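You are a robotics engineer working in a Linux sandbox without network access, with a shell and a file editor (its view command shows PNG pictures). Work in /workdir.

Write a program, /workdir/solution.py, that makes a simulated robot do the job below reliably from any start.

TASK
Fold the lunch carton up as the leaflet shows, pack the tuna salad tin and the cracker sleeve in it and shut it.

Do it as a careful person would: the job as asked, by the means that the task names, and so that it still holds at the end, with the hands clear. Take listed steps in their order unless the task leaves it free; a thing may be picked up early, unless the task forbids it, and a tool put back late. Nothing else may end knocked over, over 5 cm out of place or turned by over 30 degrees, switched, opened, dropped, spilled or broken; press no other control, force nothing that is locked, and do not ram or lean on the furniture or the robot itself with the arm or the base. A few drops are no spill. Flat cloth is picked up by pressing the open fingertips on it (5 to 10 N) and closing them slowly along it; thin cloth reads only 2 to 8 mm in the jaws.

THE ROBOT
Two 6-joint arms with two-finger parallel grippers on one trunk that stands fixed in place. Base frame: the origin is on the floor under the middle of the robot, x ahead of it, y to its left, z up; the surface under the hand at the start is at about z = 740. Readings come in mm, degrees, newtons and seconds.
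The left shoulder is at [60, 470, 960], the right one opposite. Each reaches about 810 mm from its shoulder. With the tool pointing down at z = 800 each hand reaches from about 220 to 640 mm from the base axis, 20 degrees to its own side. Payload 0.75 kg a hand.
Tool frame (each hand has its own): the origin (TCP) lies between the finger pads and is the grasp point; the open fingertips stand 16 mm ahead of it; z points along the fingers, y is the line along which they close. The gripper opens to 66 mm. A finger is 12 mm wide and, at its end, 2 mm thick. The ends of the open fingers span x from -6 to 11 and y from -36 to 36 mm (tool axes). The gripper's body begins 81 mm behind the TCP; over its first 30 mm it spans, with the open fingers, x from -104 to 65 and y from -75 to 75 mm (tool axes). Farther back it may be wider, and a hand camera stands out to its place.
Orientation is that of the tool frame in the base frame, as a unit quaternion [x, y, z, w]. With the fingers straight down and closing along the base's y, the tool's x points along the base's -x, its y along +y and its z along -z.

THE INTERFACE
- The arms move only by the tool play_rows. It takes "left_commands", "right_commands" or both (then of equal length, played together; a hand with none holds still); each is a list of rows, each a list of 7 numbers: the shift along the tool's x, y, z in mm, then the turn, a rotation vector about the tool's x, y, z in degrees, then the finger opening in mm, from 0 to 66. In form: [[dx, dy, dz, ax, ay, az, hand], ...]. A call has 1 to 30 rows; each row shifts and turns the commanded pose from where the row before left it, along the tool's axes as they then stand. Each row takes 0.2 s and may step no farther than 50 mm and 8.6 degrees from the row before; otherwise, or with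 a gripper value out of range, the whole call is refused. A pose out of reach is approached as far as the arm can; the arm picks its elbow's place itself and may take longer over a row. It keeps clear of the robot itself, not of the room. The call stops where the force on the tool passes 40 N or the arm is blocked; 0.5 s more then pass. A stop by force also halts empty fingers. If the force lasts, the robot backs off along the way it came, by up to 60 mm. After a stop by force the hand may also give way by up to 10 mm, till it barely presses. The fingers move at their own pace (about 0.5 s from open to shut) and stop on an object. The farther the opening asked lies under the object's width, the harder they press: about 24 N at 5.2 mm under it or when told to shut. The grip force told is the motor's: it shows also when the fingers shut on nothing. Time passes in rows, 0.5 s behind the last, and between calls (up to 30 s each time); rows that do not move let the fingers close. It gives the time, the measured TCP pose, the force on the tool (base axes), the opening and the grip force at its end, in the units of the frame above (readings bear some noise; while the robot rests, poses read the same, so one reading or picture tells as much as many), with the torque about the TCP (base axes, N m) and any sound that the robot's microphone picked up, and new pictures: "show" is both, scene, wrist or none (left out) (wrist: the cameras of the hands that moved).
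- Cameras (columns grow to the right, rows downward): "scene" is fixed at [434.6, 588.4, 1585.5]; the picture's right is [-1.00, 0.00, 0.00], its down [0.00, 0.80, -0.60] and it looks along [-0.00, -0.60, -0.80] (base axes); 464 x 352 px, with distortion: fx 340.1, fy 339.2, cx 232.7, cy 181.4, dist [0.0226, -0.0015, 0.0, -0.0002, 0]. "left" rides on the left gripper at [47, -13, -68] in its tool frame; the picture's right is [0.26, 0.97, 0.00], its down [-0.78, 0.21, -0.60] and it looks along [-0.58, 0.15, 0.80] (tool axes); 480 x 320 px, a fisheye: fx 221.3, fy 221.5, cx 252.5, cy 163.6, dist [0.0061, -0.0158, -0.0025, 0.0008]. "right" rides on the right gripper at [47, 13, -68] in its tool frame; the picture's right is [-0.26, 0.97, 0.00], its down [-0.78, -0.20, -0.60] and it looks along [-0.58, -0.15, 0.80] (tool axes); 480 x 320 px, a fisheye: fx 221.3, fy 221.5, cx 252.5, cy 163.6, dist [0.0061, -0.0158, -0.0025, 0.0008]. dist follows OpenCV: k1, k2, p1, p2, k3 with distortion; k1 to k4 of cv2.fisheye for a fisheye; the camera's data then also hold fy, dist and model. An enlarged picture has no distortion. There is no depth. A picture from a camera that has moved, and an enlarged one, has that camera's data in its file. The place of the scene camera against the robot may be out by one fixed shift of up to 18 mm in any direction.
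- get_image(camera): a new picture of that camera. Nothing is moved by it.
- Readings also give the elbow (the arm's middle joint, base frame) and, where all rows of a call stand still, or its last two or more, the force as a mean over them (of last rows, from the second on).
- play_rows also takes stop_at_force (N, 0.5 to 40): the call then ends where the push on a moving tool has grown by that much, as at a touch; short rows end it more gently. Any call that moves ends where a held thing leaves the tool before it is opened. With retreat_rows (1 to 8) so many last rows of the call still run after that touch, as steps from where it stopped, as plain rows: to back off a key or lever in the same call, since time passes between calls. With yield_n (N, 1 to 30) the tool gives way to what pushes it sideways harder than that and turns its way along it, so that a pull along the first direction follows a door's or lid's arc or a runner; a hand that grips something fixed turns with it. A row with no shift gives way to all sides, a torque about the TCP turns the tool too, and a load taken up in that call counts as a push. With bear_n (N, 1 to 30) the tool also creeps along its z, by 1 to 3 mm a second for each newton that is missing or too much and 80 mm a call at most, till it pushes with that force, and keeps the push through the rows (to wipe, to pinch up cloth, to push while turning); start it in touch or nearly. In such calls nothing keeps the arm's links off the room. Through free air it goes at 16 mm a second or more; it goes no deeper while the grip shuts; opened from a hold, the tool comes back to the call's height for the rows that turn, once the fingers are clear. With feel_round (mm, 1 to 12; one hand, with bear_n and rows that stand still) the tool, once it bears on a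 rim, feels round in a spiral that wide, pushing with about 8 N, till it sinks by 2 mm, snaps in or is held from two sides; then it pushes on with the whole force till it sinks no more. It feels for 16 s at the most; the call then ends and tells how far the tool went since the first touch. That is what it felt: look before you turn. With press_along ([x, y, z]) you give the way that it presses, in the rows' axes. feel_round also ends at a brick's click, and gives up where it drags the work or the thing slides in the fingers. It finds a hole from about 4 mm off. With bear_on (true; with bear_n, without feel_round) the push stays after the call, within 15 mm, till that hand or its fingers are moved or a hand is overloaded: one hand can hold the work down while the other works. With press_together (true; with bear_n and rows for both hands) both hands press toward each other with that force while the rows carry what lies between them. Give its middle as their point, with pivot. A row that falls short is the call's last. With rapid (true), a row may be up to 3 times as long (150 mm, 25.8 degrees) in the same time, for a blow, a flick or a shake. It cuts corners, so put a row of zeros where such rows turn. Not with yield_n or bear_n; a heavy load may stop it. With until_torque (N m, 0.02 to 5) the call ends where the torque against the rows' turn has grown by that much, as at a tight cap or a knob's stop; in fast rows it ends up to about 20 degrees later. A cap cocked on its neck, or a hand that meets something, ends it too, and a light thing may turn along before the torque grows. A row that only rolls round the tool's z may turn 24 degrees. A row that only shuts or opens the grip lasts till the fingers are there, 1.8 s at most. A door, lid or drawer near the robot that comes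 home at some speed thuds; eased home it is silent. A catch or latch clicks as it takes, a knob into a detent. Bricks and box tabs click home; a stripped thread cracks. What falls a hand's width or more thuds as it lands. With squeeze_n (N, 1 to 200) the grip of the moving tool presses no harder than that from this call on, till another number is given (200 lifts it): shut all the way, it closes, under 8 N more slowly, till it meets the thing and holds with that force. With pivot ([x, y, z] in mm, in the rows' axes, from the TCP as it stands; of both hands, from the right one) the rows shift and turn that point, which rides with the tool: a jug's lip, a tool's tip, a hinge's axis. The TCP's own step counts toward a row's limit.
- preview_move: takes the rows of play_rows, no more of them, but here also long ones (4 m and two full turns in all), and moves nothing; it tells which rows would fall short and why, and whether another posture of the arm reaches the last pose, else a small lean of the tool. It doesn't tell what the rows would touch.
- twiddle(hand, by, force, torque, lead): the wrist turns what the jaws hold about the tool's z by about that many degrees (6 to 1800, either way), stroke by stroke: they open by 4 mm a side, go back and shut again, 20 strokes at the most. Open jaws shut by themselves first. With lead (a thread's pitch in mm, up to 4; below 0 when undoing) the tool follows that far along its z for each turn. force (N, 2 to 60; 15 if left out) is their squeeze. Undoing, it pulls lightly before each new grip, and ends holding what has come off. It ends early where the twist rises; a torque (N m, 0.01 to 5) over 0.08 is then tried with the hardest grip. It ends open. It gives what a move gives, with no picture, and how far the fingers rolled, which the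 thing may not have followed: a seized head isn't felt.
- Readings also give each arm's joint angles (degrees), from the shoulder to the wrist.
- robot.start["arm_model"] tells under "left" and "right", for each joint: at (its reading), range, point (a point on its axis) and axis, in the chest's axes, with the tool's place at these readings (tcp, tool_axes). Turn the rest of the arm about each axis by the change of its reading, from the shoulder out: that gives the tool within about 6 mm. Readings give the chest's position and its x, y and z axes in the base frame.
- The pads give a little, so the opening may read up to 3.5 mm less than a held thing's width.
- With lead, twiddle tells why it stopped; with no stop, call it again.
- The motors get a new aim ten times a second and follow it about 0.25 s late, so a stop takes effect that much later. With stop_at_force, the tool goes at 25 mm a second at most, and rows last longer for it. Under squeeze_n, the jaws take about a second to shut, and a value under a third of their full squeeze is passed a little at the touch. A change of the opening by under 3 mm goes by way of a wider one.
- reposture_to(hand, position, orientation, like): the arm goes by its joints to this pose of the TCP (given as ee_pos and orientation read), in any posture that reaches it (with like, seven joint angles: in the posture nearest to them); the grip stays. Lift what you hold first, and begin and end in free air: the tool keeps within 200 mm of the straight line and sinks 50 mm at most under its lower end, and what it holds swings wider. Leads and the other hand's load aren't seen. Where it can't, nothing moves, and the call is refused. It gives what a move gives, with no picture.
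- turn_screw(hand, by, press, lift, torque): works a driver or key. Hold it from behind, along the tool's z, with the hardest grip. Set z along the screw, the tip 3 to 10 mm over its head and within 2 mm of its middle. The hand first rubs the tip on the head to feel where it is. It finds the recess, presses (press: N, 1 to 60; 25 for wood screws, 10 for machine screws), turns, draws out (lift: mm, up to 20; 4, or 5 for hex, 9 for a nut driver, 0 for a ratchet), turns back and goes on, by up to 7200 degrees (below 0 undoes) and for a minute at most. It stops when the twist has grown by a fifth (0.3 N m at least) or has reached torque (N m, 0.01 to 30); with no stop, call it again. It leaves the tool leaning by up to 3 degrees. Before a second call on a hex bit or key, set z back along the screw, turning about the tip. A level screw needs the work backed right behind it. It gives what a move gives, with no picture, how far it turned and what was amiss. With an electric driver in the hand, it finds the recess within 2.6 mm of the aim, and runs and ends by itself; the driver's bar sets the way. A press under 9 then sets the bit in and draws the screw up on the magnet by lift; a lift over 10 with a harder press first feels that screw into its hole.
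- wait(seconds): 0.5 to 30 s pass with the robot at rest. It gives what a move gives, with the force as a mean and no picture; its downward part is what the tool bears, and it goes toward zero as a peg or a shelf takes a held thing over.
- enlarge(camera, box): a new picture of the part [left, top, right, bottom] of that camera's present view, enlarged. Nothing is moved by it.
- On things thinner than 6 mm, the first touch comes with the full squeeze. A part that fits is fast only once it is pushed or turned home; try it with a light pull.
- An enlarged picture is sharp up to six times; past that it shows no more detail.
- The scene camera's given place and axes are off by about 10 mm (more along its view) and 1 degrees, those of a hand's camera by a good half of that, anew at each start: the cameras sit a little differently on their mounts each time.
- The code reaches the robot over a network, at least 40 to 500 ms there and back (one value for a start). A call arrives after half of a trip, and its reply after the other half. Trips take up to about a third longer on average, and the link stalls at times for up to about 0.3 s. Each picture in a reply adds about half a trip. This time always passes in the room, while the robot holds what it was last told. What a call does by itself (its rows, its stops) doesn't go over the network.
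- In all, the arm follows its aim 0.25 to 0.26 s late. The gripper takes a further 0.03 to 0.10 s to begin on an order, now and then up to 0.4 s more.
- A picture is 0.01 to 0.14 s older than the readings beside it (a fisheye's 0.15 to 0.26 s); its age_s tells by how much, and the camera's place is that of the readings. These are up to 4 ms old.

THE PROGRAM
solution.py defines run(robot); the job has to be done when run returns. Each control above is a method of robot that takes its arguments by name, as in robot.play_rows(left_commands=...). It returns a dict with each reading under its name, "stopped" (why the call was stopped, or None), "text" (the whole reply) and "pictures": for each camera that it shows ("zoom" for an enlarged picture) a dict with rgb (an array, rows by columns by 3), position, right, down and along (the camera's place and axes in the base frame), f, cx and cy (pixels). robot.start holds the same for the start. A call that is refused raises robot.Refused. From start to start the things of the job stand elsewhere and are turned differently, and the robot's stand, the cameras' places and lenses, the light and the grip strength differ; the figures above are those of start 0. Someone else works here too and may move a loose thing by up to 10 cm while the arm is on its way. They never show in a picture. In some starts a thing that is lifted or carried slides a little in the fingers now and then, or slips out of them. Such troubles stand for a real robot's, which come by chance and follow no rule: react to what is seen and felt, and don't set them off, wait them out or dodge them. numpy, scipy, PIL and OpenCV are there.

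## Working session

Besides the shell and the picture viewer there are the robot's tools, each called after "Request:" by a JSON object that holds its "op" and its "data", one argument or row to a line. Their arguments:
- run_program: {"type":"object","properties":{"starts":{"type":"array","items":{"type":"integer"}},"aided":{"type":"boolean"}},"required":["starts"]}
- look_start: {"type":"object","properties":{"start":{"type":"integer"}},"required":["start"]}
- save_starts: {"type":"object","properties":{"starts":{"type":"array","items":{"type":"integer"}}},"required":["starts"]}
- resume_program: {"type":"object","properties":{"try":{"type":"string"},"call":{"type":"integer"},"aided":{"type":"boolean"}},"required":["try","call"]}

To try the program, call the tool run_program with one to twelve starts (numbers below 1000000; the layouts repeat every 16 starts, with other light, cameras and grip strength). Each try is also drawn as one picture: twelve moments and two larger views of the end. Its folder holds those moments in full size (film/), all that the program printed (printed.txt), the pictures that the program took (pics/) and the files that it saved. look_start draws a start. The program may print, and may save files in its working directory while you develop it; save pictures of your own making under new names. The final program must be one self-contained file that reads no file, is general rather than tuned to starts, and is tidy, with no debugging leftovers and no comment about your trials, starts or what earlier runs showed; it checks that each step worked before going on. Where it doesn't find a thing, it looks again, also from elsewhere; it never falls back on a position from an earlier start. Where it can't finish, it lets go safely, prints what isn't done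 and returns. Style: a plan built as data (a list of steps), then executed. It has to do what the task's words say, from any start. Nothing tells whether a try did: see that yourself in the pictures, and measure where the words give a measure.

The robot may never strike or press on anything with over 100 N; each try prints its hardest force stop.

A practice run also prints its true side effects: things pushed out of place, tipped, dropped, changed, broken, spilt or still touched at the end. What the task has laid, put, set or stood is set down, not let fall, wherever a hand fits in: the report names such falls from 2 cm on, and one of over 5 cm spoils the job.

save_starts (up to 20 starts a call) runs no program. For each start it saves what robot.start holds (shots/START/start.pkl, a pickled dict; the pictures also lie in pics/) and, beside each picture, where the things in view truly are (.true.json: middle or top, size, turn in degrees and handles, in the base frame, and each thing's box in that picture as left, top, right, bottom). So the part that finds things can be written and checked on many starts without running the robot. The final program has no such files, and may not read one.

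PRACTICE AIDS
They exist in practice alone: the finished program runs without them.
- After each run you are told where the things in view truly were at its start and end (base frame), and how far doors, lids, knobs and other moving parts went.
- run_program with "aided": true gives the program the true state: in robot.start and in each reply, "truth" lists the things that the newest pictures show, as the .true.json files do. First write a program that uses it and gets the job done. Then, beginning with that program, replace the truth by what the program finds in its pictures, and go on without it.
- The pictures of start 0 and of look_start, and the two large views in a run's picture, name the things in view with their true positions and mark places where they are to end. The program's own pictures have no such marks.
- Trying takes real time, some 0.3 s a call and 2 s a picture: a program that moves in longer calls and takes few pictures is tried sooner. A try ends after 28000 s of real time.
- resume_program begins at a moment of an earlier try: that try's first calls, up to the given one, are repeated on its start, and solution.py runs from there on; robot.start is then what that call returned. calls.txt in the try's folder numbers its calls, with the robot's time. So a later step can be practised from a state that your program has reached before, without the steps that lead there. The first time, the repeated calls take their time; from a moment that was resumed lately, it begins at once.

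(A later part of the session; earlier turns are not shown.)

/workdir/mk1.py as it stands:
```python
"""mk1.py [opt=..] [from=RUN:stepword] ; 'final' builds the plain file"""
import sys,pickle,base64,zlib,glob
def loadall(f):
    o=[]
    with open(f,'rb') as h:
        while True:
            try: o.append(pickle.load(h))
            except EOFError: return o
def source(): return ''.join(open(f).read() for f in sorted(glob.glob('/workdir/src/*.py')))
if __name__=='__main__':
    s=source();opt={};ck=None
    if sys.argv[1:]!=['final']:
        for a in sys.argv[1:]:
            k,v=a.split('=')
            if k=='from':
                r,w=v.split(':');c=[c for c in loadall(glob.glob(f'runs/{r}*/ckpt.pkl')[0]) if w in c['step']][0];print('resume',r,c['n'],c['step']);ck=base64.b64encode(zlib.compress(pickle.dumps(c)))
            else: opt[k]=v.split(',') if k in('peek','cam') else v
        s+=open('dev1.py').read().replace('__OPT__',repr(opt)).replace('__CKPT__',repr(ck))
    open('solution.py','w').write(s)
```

```bash
cd /workdir; cat runs/072_start0/log.txt | cut -c1-260 | head -60; cat runs/072_start0/printed.txt | head -20; wc -l src/*.py dev1.py mk1.py
```

```text
STEP find the blank 2 1.7
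  LOOK 4 [372.3   6.6  -2.3] err [-9.7  7.9 -0.2] ag 0.53 tilt 0 WIDE
STEP square the blank 78 135.4
  ITEM 81 tuna None [433. 342. -69. 749.   0.]
  ITEM 84 tuna [428.5 339.6 -69. ] [433. 342. -69. 749.   0.]
  ITEM 87 crac None [ 360. -313.  -81.  749.    0.]
  ITEM 90 crac None [ 360. -313.  -81.  749.    0.]
  ITEM 93 crac None [ 360. -313.  -81.  749.    0.]
  ITEM 96 crac None [ 360. -313.  -81.  749.    0.]
  ITEM 100 crac None [ 360. -313.  -81.  749.    0.]
  ITEM 103 crac None [ 360. -313.  -81.  749.    0.]
  ITEM 106 crac None [ 360. -313.  -81.  749.    0.]
  ITEM 109 crac None [ 360. -313.  -81.  749.    0.]
PRINT Trying to square the blank: the cracker sleeve isn't to be seen
  ITEM 117 tuna None [433. 342. -69. 749.   0.]
  ITEM 120 tuna [428.  339.  -64.9] [433. 342. -69. 749.   0.]
  ITEM 123 crac None [ 360. -313.  -81.  749.    0.]
  ITEM 126 crac None [ 360. -313.  -81.  749.    0.]
  ITEM 129 crac None [ 360. -313.  -81.  749.    0.]
  ITEM 132 crac None [ 360. -313.  -81.  749.    0.]
  ITEM 136 crac None [ 360. -313.  -81.  749.    0.]
  ITEM 139 crac None [ 360. -313.  -81.  749.    0.]
  ITEM 142 crac None [ 360. -313.  -81.  749.    0.]
  ITEM 145 crac None [ 360. -313.  -81.  749.    0.]
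PRINT Trying to square the blank: the cracker sleeve isn't to be seen
  ITEM 153 tuna None [433. 342. -69. 749.   0.]
  ITEM 156 tuna [428.6 340.2 -69.4] [433. 342. -69. 749.   0.]
  ITEM 159 crac None [ 360. -313.  -81.  749.    0.]
  ITEM 162 crac None [ 360. -313.  -81.  749.    0.]
  ITEM 165 crac None [ 360. -313.  -81.  749.    0.]
  ITEM 168 crac None [ 360. -313.  -81.  749.    0.]
  ITEM 172 crac None [ 360. -313.  -81.  749.    0.]
  ITEM 175 crac None [ 360. -313.  -81.  749.    0.]
  ITEM 178 crac None [ 360. -313.  -81.  749.    0.]
  ITEM 181 crac None [ 360. -313.  -81.  749.    0.]
PRINT Trying to square the blank: the cracker sleeve isn't to be seen
FAILED square the blank
   97 src/a_geom.py
  130 src/b_carton.py
  309 src/c_vision.py
  184 src/d_motion.py
  643 src/e_steps.py
  105 dev1.py
   19 mk1.py
 1487 total
```

```bash
cd /workdir; cat src/a_geom.py src/b_carton.py src/c_vision.py
```

```text
import re
from collections import namedtuple
from contextlib import suppress

import cv2
import numpy as np
from scipy.optimize import minimize
from scipy.spatial.transform import Rotation

TABLE = 740.0
HANDS = ("left", "right")
SIGN = {"left": 1, "right": -1}
OTHER = {"left": "right", "right": "left"}
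X, Y, Z = np.eye(3)


# ---------------------------------------------------------------- geometry

def turn(axis, degrees):
    """Rotation matrix about a unit axis."""
    return cv2.Rodrigues(np.asarray(axis, float) * np.radians(degrees))[0]


def rotvec(matrix):
    """Rotation vector of a matrix, in degrees."""
    return Rotation.from_matrix(matrix).as_rotvec(degrees=True)


def unit(vector):
    return vector / (np.linalg.norm(vector, axis=-1, keepdims=True) + 1e-12)


def aim(azimuth, tilt, roll=0.0):
    """Tool axes with the fingers tilted from straight down toward an azimuth."""
    return turn(Z, azimuth) @ turn(Y, 180 - tilt) @ turn(Z, roll)


# -------------------------------------------------------------- kinematics

UPPER_ARM, FOREARM, HAND = np.array([59.55, 0.0, 300.0]), 300.0, 199.7
JOINT_RANGE = np.array([[-175, 175], [-104, 70], [2, 178], [-175, 175], [-105, 126], [-175, 175]])


def shoulder(hand):
    return np.array([60.0, 470.0 * SIGN[hand], 960.0])


def forward(hand, q):
    """TCP, tool axes, and a point and an axis for each joint."""
    base = turn(Z, q[0])
    elbow = shoulder(hand) + base @ turn(Y, q[1]) @ UPPER_ARM
    fore = base @ turn(Y, q[1] + q[2] - 90) @ turn(X, q[3])
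    wrist = elbow + FOREARM * fore[:, 0]
    tool = fore @ turn(Y, q[4]) @ turn(X, q[5]) @ turn(Y, 90)
    points = np.array([shoulder(hand), shoulder(hand), elbow, wrist, wrist, wrist])
    axes = np.array([Z, base[:, 1], base[:, 1], fore[:, 0], fore[:, 1], tool[:, 2]])
    return wrist + HAND * tool[:, 2], tool, points, axes


def inverse(hand, tcp, tool, forearm_roll=0.0):
    """Joint angles with the forearm rolled near the given angle, or None if out of reach.

    Where the wrist is almost straight, the tool points a little astray rather than the forearm swinging round.
    """
    d = tcp - HAND * tool[:, 2] - shoulder(hand)
    upper, far = np.linalg.norm(UPPER_ARM), np.linalg.norm(d)
    if far > upper + FOREARM - 2:
        return None
    rise = np.arcsin(d[2] / far)
    at_shoulder = np.arccos((upper ** 2 + far ** 2 - FOREARM ** 2) / (2 * upper * far))
    at_wrist = np.arccos((FOREARM ** 2 + far ** 2 - upper ** 2) / (2 * FOREARM * far))
    swing = np.degrees(np.arctan2(d[1], d[0]))
    lift = np.degrees(np.arctan2(UPPER_ARM[2], UPPER_ARM[0]) - rise - at_shoulder)
    dip = np.degrees(at_wrist - rise)
    m = (turn(Z, swing) @ turn(Y, dip)).T @ tool @ turn(Y, -90)
    rolls = np.radians(forearm_roll + np.arange(-100, 100, 0.2))
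    astray = m[1, 0] * np.cos(rolls) + m[2, 0] * np.sin(rolls)
    roll = np.degrees(rolls[np.argmin(astray ** 2 + (rolls - np.radians(forearm_roll)) ** 2 / 120)])
    m = turn(X, -roll) @ m
    bend = np.degrees(np.arctan2(-m[2, 0], m[0, 0]))
    m = turn(Y, -bend) @ m
    return np.array([swing, lift, dip + 90 - lift, roll, bend, np.degrees(np.arctan2(m[2, 1], m[2, 2]))])


def pose_of(reply, hand):
    return (np.array(reply[hand + "_ee_pos"], float),
            Rotation.from_quat(reply[hand + "_orientation"]).as_matrix())


def joints_of(reply, hand):
    """The read joint angles, counted the same way round for both arms and refined by the read TCP."""
    q = np.array(reply[hand + "_joint angles"], float)[[0, 1, 3, 4, 5, 6]]
    q[[0, 3, 5]] *= -SIGN[hand]
    tcp, _, points, axes = forward(hand, q)
    q[:3] += np.degrees(np.linalg.lstsq(np.cross(axes[:3], tcp - points[:3]).T,
                                        pose_of(reply, hand)[0] - tcp, rcond=0.05)[0])
    return q


# ------------------------------------------------------------ carton model
# Carton frame: u toward the lid, v to the left, z up from the table, origin under the floor's middle.

HALF_CARD = 1.45
WALL_U, SIDE_V, EAR_V, WING_V, WALL_HEIGHT, LID_LENGTH = 48.9, 83.3, 80.0, 72.0, 63.5, 94.0


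def carton_panels():
    """For each panel: parent, a point of its crease, the crease's axis and its flat outline."""
    def both_sides(half):
        return half + [(u, -v) for u, v in reversed(half)]

    panels = {
        "floor": (None, (0, 0), Y, both_sides([(-48.9, 83.3), (48.9, 83.3)])),
        "front": ("floor", (-48.9, 0), Y, both_sides(
            [(-101, 3), (-105.5, 9), (-111.1, 10.5), (-111.1, 80), (-48.9, 80)])),
        "back": ("floor", (48.9, 0), -Y, both_sides([(48.9, 80), (112.4, 80)])),
        "lid": ("back", (112.4, 0), -Y, both_sides([(112.4, 72), (206.4, 72)])),
        "tuck": ("lid", (206.4, 0), -Y, both_sides(
            [(206.4, 67.5), (241, 67.4), (249.2, 65.7), (256.1, 61.1), (261, 54.3), (263.1, 46)])),
    }
    ear = [(52.3, 80), (52.5, 120), (56, 124.1), (94, 124.1), (108.4, 99), (109.8, 80)]
    for side, s in SIGN.items():
        flaps = {
            "front ear": ("front", 80, [(-u, v) for u, v in ear]),
            "back ear": ("back", 80, ear),
            "outer": ("floor", 83.3, [(-48.9, 83.3), (-49.6, 88), (-50.2, 146.4),
                                      (50.2, 146.4), (49.6, 88), (48.9, 83.3)]),
            "top": (side + " outer", 146.4, [(-46, 146.4), (-46, 153.1), (46, 153.1), (46, 146.4)]),
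            "inner": (side + " top", 153.1, [(-46, 153.1), (-43.5, 212.3), (-11, 212.3), (-9, 215),
                                             (9, 215), (11, 212.3), (43.5, 212.3), (46, 153.1)]),
            "wing": ("lid", 72, [(115, 72), (117, 84), (123.7, 97), (137, 112.1),
                                 (154.5, 125.2), (181, 125.2), (200, 72)]),
        }
        for name, (parent, crease, outline) in flaps.items():
            panels[side + " " + name] = (parent, (0, s * crease), s * X, [(u, s * v) for u, v in outline])
    return panels


PANELS = carton_panels()
NAMES = list(PANELS)
PARENT = [NAMES.index(p[0]) if p[0] else -1 for p in PANELS.values()]
CREASE_POINT = np.array([[*p[1], HALF_CARD] for p in PANELS.values()])
CREASE_AXIS = np.array([p[2] for p in PANELS.values()])


def blank_cells(flat):
    """Row and column of flat points in the half-millimetre map of the blank."""
    cell = np.clip(np.rint((np.asarray(flat)[..., :2] + [150, 250]) * 2), 0, 999).astype(np.int32)
    return cell[..., 1], cell[..., 0]


def blank_map():
    """Map of the flat blank that holds each panel's number plus one."""
    labels = np.zeros((1000, 1000), np.uint8)
    for k, panel in enumerate(PANELS.values()):
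        cv2.fillPoly(labels, [np.stack(blank_cells(panel[3])[::-1], 1)], k + 1)
    return labels


def carried_by():
    """Entry [k, j] tells whether folding crease j moves panel k."""
    table = np.eye(len(NAMES))
    for k, parent in enumerate(PARENT[1:], 1):
        table[k] += table[parent]
    return table


BLANK = blank_map()
CARRIED = carried_by()


def edge_samples():
    """Points along the panels' outlines: panel, flat place, tangent, outward normal, neighbour."""
    lines = []
    for k, panel in enumerate(PANELS.values()):
        outline = np.array(panel[3], np.float32)
        if cv2.contourArea(outline, True) < 0:
            outline = outline[::-1]
        lines += [(k, a, b, False) for a, b in zip(outline, np.roll(outline, -1, 0))]
    for s in (1, -1):
        lines += [(0, s * np.array([10.5, 74.3]), s * np.array([-10.5, 74.3]), True),
                  (0, s * np.array([-10.5, 79.1]), s * np.array([10.5, 79.1]), True)]
    samples = []
    for k, a, b, slot in lines:
        length, along = np.linalg.norm(b - a), unit(b - a)
        out = np.array([along[1], -along[0]])
        for s in np.linspace(2.5, length - 2.5, int(length / 4)) if length > 7 else ():
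            point = a + s * along
            beside = -1 if slot else int(BLANK[blank_cells(point + 1.1 * out)]) - 1
            samples.append((k, [*point, HALF_CARD], [*along, 0], [*out, 0], beside))
    return [np.array(column) for column in zip(*samples)]


EDGE_PANEL, EDGE_POINT, EDGE_ALONG, EDGE_OUT, EDGE_BESIDE = edge_samples()
EDGE_CREASE = np.where(EDGE_BESIDE < 0, 0, np.maximum(EDGE_PANEL, EDGE_BESIDE))


def panel_frames(angles, axes=np.eye(3), origin=np.zeros(3)):
    """Rotation and shift that take each panel from the flat blank to its folded place."""
    folds = Rotation.from_rotvec(CREASE_AXIS * np.radians(angles)[:, None]).as_matrix()
    rotations, shifts = [axes], [origin]
    for k, parent in enumerate(PARENT[1:], 1):
        rotations.append(rotations[parent] @ folds[k])
        shifts.append(shifts[parent] + (rotations[parent] - rotations[k]) @ CREASE_POINT[k])
    return np.array(rotations), np.array(shifts)


def hidden_by_card(points, owners, eye, rotations, shifts):
    """Whether a panel other than its owner lies between each point and the eye."""
    start = (points[None] - shifts[:, None]) @ rotations
    ray = unit(eye - points)[None] @ rotations
    far = (HALF_CARD - start[..., 2]) / np.where(abs(ray[..., 2]) < 1e-6, 1e-6, ray[..., 2])
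    panel = np.arange(len(NAMES))[:, None]
    hit = BLANK[blank_cells(start + far[..., None] * ray)] == panel + 1
    return (hit & (far > 1.0) & (panel != owners[None])).any(0)


def visible_edges(eye, folds, rotations, shifts):
    """Panel, place, tangent and outward normal of the edge points that the eye can see."""
    axes, fold = rotations[EDGE_PANEL], folds[EDGE_CREASE]
    point, along, out = (np.einsum("nij,nj->ni", axes, v) for v in (EDGE_POINT, EDGE_ALONG, EDGE_OUT))
    point += shifts[EDGE_PANEL]
    face = np.sign(((eye - point) * axes[..., 2]).sum(1, keepdims=True))
    point += HALF_CARD * face * (axes[..., 2] - np.clip(fold / 90, -1, 1)[:, None] * out)
    seen = (EDGE_BESIDE < 0) | (abs(fold) > 30)
    seen[seen] = ~hidden_by_card(point[seen], EDGE_PANEL[seen], eye, rotations, shifts)
    return EDGE_PANEL[seen], point[seen], along[seen], out[seen]


# ------------------------------------------------------------------ vision
# One state vector holds all that is estimated: for each arm its joint offsets, its camera's mount and its
# base; the scene camera's error; the carton's x, y and heading; and the angle of every crease.

ARM = {"left": slice(0, 15), "right": slice(15, 30)}
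SCENE, PLACE, FOLDS = slice(30, 36), slice(36, 39), slice(39, 39 + len(NAMES))
ARM_DOUBT = [0.7, 0.6, 0.6, 2.2, 2.2, 2.2, 5, 5, 5, 0.4, 0.4, 0.4, 4, 4, 4]
CAMERA_DOUBT = 2 * ARM_DOUBT + [12, 12, 14, 1, 1, 1]
VIEW_DOUBT = np.array([0.5, 0.5, 0.5, 0.12, 0.12, 0.12])
BEARINGS = 12


def sample(image, pixels):
    grid = pixels.reshape(len(pixels), -1, 2).astype(np.float32)
    return cv2.remap(image, grid[..., 0], grid[..., 1], cv2.INTER_LINEAR).reshape(*pixels.shape[:-1], -1)


def blur(image, width):
    return cv2.GaussianBlur(image, (0, 0), width)


def twists(axes, pivots, origin):
    """Shift of the origin and turn for one degree about each axis, as columns."""
    return np.r_[np.radians(np.cross(axes, origin - pivots)).T, axes.T]


def free_twists(axes, pivot, origin):
    """The same for a body that may shift along three axes and turn about them."""
    return np.c_[np.r_[axes, np.zeros((3, 3))], twists(axes.T, pivot, origin)]


def edge_strength(slopes, normal, raised):
    """How clearly card ends here: by its tint against the table and, where it is raised, by any shading."""
    across = slopes[..., 0::2] * normal[..., :1] + slopes[..., 1::2] * normal[..., 1:]
    askew = abs(slopes[..., 0::2] * normal[..., 1:] - slopes[..., 1::2] * normal[..., :1]) / 2
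    return np.maximum(np.maximum(-across[..., 0] - askew[..., 0], 0) / 0.02,
                      raised * (abs(across[..., 1]) - askew[..., 1]) / 0.04)


class View:
    """A picture, the joint angles that it was taken at, and its edges outside the robot's own parts."""

    def __init__(self, camera, picture, joints=None):
        self.camera, self.picture, self.joints = camera, picture, joints
        self.eye = np.array(picture["position"], float)
        self.axes = np.c_[picture["right"], picture["down"], picture["along"]]
        self.colour = np.log(blur(picture["rgb"].astype(np.float32), 0.7) + 12)
        red, green, blue = cv2.split(self.colour)
        robot = (red - blue < 0.3) & (red < 4.8)
        robot = cv2.morphologyEx(robot.astype(np.uint8), cv2.MORPH_OPEN, np.ones((6, 6)))
        self.clear = cv2.erode(1 - robot, np.ones((9, 9)), borderValue=0).astype(np.float32)
        self.slopes = np.dstack([cv2.Sobel(channel, -1, *way) * self.clear / 8
                                 for channel in (3 * green - 2 * red, green) for way in ((1, 0), (0, 1))])
        self.maps = np.array([[self.edge_map(2 * np.pi * k / BEARINGS, raised) for k in range(BEARINGS)]
                              for raised in (0, 1)])

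    def edge_map(self, bearing, raised):
        """At half size: how much more of an edge with this normal lies near each pixel than around it."""
        strength = edge_strength(self.slopes, np.float32([np.cos(bearing), np.sin(bearing)]), raised) ** 2
        strength = cv2.pyrDown(strength / (1 + strength))
        return np.pad((blur(strength, 0.9) - blur(strength, 5))[1:-1, 1:-1], 1)

    def pixels(self, local):
        """Where points given in the camera's axes show."""
        lens = self.picture
        k = lens.get("dist", np.zeros(5))
        radius = np.hypot(local[..., :1], local[..., 1:2]) + 1e-6
        if lens.get("model") == "fisheye":
            spread = np.minimum(np.arctan2(radius, local[..., 2:]), 1.5)
            spread = spread * np.polyval([*k[::-1], 1], spread ** 2)
        else:
            spread = radius / np.maximum(local[..., 2:], 1)
            spread = spread * np.polyval([k[4], k[1], k[0], 1], spread ** 2)
        return local[..., :2] * (spread / radius) * [lens["f"], lens.get("fy", lens["f"])] + [lens["cx"], lens["cy"]]

    def support(self, pixels, normal, raised):
        """The edge maps' values at these pixels."""
        bearing = np.rint(np.arctan2(normal[:, 1], normal[:, 0]) * BEARINGS / 2 / np.pi).astype(int)
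        cell = np.clip(np.rint(pixels / 2).astype(int), 0, np.array(self.maps.shape[:1:-1]) - 1)
        return self.maps[raised.astype(int), bearing % BEARINGS, cell[..., 1], cell[..., 0]]


def carton_frame(state):
    x, y, heading = state[PLACE]
    return turn(Z, heading), np.array([x, y, TABLE])


def camera_of(view, state):
    """True place and axes of a view's camera, and how each state entry moves the carton against it."""
    origin, motion = carton_frame(state)[1], np.zeros((6, len(state)))
    motion[:, PLACE] = np.eye(6)[:, [0, 1, 5]]
    if view.camera == "scene":
        motion[:, SCENE] = -free_twists(np.eye(3), view.eye, origin)
        return view.eye + state[SCENE][:3], turn(state[SCENE][3:], 1) @ view.axes, motion
    offsets, mount_shift, mount_turn, base = np.split(state[ARM[view.camera]], [6, 9, 12])
    read_tcp, read_tool = forward(view.camera, view.joints)[:2]
    tcp, tool, points, axes = forward(view.camera, view.joints + offsets)
    eye = tcp + base + tool @ ((view.eye - read_tcp) @ read_tool + mount_shift)
    motion[:, ARM[view.camera]] = -np.c_[twists(axes, points + base, origin),
                                         free_twists(tool, eye, origin), np.eye(6, 3)]
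    return eye, tool @ turn(mount_turn, 1) @ read_tool.T @ view.axes, motion


class Outline:
    """The carton's edges as they should show in a view."""

    def __init__(self, view, state):
        self.view, self.origin = view, carton_frame(state)[1]
        self.eye, self.axes, self.motion = camera_of(view, state)
        self.frames = panel_frames(state[FOLDS], *carton_frame(state))
        edges = visible_edges(self.eye, state[FOLDS], *self.frames)
        far = np.linalg.norm(edges[1] - self.eye, axis=1) > 70
        self.panel, self.point, along, out = (column[far] for column in edges)
        self.pixel = self.project(self.point)
        along, out = (self.project(self.point + way) - self.pixel for way in (along, out))
        self.tangent = unit(along)
        self.normal = self.tangent[:, ::-1] * [1, -1]
        self.normal *= np.sign((out * self.normal).sum(1, keepdims=True))
        self.length = np.minimum(np.linalg.norm(along, axis=1) / 0.75, 1)
        self.raised = self.point[:, 2] > TABLE + 8

    def project(self, points):
        return self.view.pixels((points - self.eye) @ self.axes)

    def score(self):
        return self.view.support(self.pixel, self.normal, self.raised) @ self.length

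    def scores(self, changes, panels):
        """Scores of the given panels after each of many changes of the state that fold nothing."""
        pick = np.flatnonzero(panels[self.panel])[::3]
        twist = changes @ self.motion.T
        turns = Rotation.from_rotvec(twist[:, 3:], degrees=True).as_matrix()
        moved = (self.point[pick] - self.origin) @ turns.transpose(0, 2, 1) + self.origin + twist[:, None, :3]
        return self.view.support(self.project(moved), self.normal[pick], self.raised[pick]) @ self.length[pick]

    def offsets(self, width):
        """How far across each edge point the picture's edge lies, and how surely there is one."""
        steps = np.linspace(-3 * width - 1, 3 * width + 1, 19)
        line = self.pixel[:, None] + steps[:, None] * self.normal[:, None]
        slopes = sum(sample(self.view.slopes, line + k * self.tangent[:, None]) for k in (-1.5, 0, 1.5)) / 3
        odds = edge_strength(slopes, self.normal[:, None], self.raised[:, None]) ** 3
        odds = odds / (1 + odds * width ** 3 / 200) * np.exp(-steps ** 2 / 2 / width ** 2) * (steps[1] - steps[0])
        total = odds.sum(1) + 1e-9
        return odds @ steps / total, total / (total + 3)

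    def agreement(self):
        """Length of the edges that are found where they should be, and of all that are in clear view."""
        offset, sure = self.offsets(1.2)
        return np.array([sure * (abs(offset) < 1.5), sample(self.view.clear, self.pixel)[:, 0]]) @ self.length

    def equations(self, width):
        """Normal equations for the change of state that takes the outline to the picture's edges."""
        offset, sure = self.offsets(width)
        weight = self.length * sure / (1 + (2 * offset / width) ** 2) / width ** 2
        slope = np.stack([((self.project(self.point + 0.1 * way) - self.pixel) * self.normal).sum(1) / 0.1
                          for way in np.eye(3)], 1)
        by_twist = np.c_[slope, np.radians(np.cross(self.point - self.origin, slope))]
        rotations, shifts = self.frames
        creases = twists(np.einsum("nij,nj->ni", rotations, CREASE_AXIS),
                         np.einsum("nij,nj->ni", rotations, CREASE_POINT) + shifts, self.origin)
        rows = by_twist @ self.motion
        rows[:, FOLDS] = by_twist @ creases * CARRIED[self.panel]
        slack = by_twist @ free_twists(np.eye(3), self.eye, self.origin) * VIEW_DOUBT
        weighed = weight[:, None] * rows
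        weighed -= weight[:, None] * slack @ np.linalg.solve(slack.T * weight @ slack + np.eye(6), slack.T @ weighed)
        return weighed.T @ rows, weighed.T @ offset


def total_score(views, state):
    return sum(Outline(view, state).score() for view in views)


def refine(views, state, prior, covariance, widths):
    """Draws the outline onto the pictures' edges, ever more narrowly; gives the state and its covariance."""
    for width in widths:
        information, pull = map(sum, zip(*(Outline(view, state).equations(width) for view in views)))
        posterior = covariance @ np.linalg.inv(np.eye(len(state)) + information @ covariance)
        state = prior + posterior @ (1.3 * pull + information @ (state - prior))
    return state, posterior


def best_places(views, state, covariance, draws, panels, count):
    """The best few of many states drawn around this one, with the folds left as they are."""
    random, outlines = np.random.default_rng(0), [Outline(view, state) for view in views]
    values, vectors = np.linalg.eigh(covariance[:FOLDS.start, :FOLDS.start])
    spread = np.pad((vectors * np.sqrt(abs(values)))[:, values > 1e-6].T, ((0, 0), (0, len(NAMES))))

    def drawn(centre, reach, size):
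        changes = centre + random.uniform(-reach, reach, (size, len(spread))) @ spread
        scores = sum(outline.scores(changes, panels) for outline in outlines)
        return scores.max(), changes[scores.argmax()]

    found = [drawn(drawn(0, 2, 400)[1], 4 / draws ** (1 / 3), 100) for _ in range(draws // 400)]
    return [state + change for _, change in sorted(found, key=lambda pair: -pair[0])[:count]]


def best_fold(views, state, crease, prior, doubt):
    """The state with one crease at the angle that suits the pictures best."""
    options = []
    for angle in np.arange(max(prior - 2.5 * doubt, -21), min(prior + 2.5 * doubt, 130), 3):
        option = state.copy()
        option[FOLDS][crease] = angle
        options.append((total_score(views, option) - 0.1 * ((angle - prior) / doubt) ** 2, option))
    return max(options, key=lambda pair: pair[0])[1]


class World:
    """What is known of the arms' errors and of the carton."""

    def __init__(self):
        self.state = np.zeros(FOLDS.stop)
        self.state[PLACE] = 360, 0, 0

    def tool(self, hand, q):
        errors = self.state[ARM[hand]]
        tcp, axes = forward(hand, q + errors[:6])[:2]
        return tcp + errors[12:], axes

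    def joints_for(self, hand, tcp, axes, roll):
        errors = self.state[ARM[hand]]
        q = inverse(hand, tcp - errors[12:], axes, roll)
        return None if q is None else q - errors[:6]

    def agreement(self, views, state):
        found, shown = sum(Outline(view, state).agreement() for view in views)
        return found / max(shown, 40)

    def calibrate(self, views):
        """Learns the arms' and cameras' errors from pictures of the flat blank; gives the views that fit."""
        doubt = np.diag(np.r_[CAMERA_DOUBT, 20, 20, 2, np.zeros(len(NAMES))] ** 2)
        state, covariance, fitting = self.state, doubt, []
        for view in 2 * views:
            if view not in fitting:
                starts = [state] + best_places([view], state, covariance, 4000, np.ones(len(NAMES), bool), 4)
                fits = [refine([view], start, state, covariance, (5, 4, 3, 3, 2, 2, 1.5, 1.2)) for start in starts]
                fit = max(fits, key=lambda fit: total_score([view], fit[0]))
                if self.agreement([view], fit[0]) > 0.4:
                    state, covariance = fit
                    fitting.append(view)
        if fitting:
            self.state = refine(fitting, state, self.state, doubt, (2, 1.5, 1.2, 1.2, 1.2))[0]
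        return fitting

    def locate(self, views, reach, doubts):
        """Finds the carton within reach mm and the angles of its creases, given how doubtful each is."""
        prior, loose = self.state, doubts > 6
        covariance = np.diag(np.r_[np.zeros(PLACE.start), reach / 2, reach / 2, reach / 5, doubts] ** 2)
        starts = best_places(views, prior, covariance, max(1200, int(5 * reach ** 2)), CARRIED @ loose == 0, 3)
        steady = covariance * np.r_[np.ones(FOLDS.start), ~loose]
        fits = [refine(views, start, prior, steady, (3, 2, 1.5))[0] for start in [prior] + starts]
        state = max(fits, key=lambda fit: total_score(views, fit))
        for crease in np.flatnonzero(loose):
            state = best_fold(views, state, crease, prior[FOLDS][crease], doubts[crease])
        state = refine(views, state, prior, covariance, (3, 2, 2, 1.5, 1.2, 1.2))[0]
        return state, self.agreement(views, state)


Item = namedtuple("Item", "name size blue")
TIN, SLEEVE = Item("tuna salad tin", (82, 52, 18), True), Item("cracker sleeve", (80, 48, 18), False)


def likeness(view, item):
    """For each pixel: 1 where it looks like the item (its colour, print or glare), -1 where not, 0 on the robot."""
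    red, green, blue = cv2.split(view.colour)
    wood = (view.clear > 0) & (red - blue > 0.3)
    warmth, light = (channel - np.median(channel[wood]) for channel in (red - blue, green))
    glare = np.minimum(-warmth - 0.35, light - 0.25)
    own = blue - red - 0.4 if item.blue else np.minimum(warmth - 0.35, light + 0.35)
    like = np.clip(np.maximum(own, glare) / 0.12, -1, 1)
    return np.where(like > 0, like, like * view.clear)


def box_outline(view, camera, item, axes, centre):
    """Silhouette of an item in a view."""
    grid = np.stack(np.meshgrid(*[np.linspace(-0.5, 0.5, n) for n in (7, 5, 2)]), -1).reshape(-1, 3)
    points = (grid * item.size) @ axes.T + centre
    return cv2.convexHull(view.pixels((points - camera[0]) @ camera[1]).astype(np.float32))[:, 0]


def fit_box(view, camera, item, placed, start):
    """The numbers for which placed(numbers) covers the item's pixels best, and how well it does (to 1)."""
    sums = np.cumsum(likeness(view, item), axis=1)

    def cover(numbers):
        corners = box_outline(view, camera, item, *placed(numbers))
        sides = np.roll(corners, -1, 0) - corners
        points = corners[:, None] + np.linspace(0.05, 0.95, 10)[:, None] * sides[:, None] - [0.5, 0]
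        return sample(sums, points)[..., 0].mean(1) @ sides[:, 1], cv2.contourArea(corners) + 1

    best = minimize(lambda numbers: -cover(numbers)[0], start, method="Nelder-Mead",
                    options={"initial_simplex": start + 5 * np.eye(4, 3), "xatol": 0.1, "fatol": 1}).x
    return best, np.divide(*cover(best))


def item_lying(view, camera, item, height, middle, reach):
    """x, y and heading of an item that lies at this height within reach of the middle, and how sure that is."""
    span = np.arange(-reach - 60, reach + 60, 3.0)
    ground = np.stack(np.meshgrid(span + middle[0], span + middle[1], [height + item.size[2] / 2]), -1)[:, :, 0]
    plan = sample(likeness(view, item), view.pixels((ground - camera[0]) @ camera[1]))[..., 0]
    stencil = np.stack(np.meshgrid(*2 * [np.arange(-60, 61, 3.0)]), -1)
    options = []
    for heading in range(-90, 90, 10):
        outside = (abs(stencil @ turn(Z, heading)[:2, :2]) - np.array(item.size[:2]) / 2).max(-1)
        _, match, _, (column, row) = cv2.minMaxLoc(
            cv2.matchTemplate(plan, np.float32(1.5 * (outside < 0) - 0.5 * (outside < 15)), cv2.TM_CCORR))
        options.append((match, *ground[row + 20, column + 20, :2], heading))
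    return fit_box(view, camera, item, lambda n: (turn(Z, n[2]), [*n[:2], ground[0, 0, 2]]), max(options)[1:])
```

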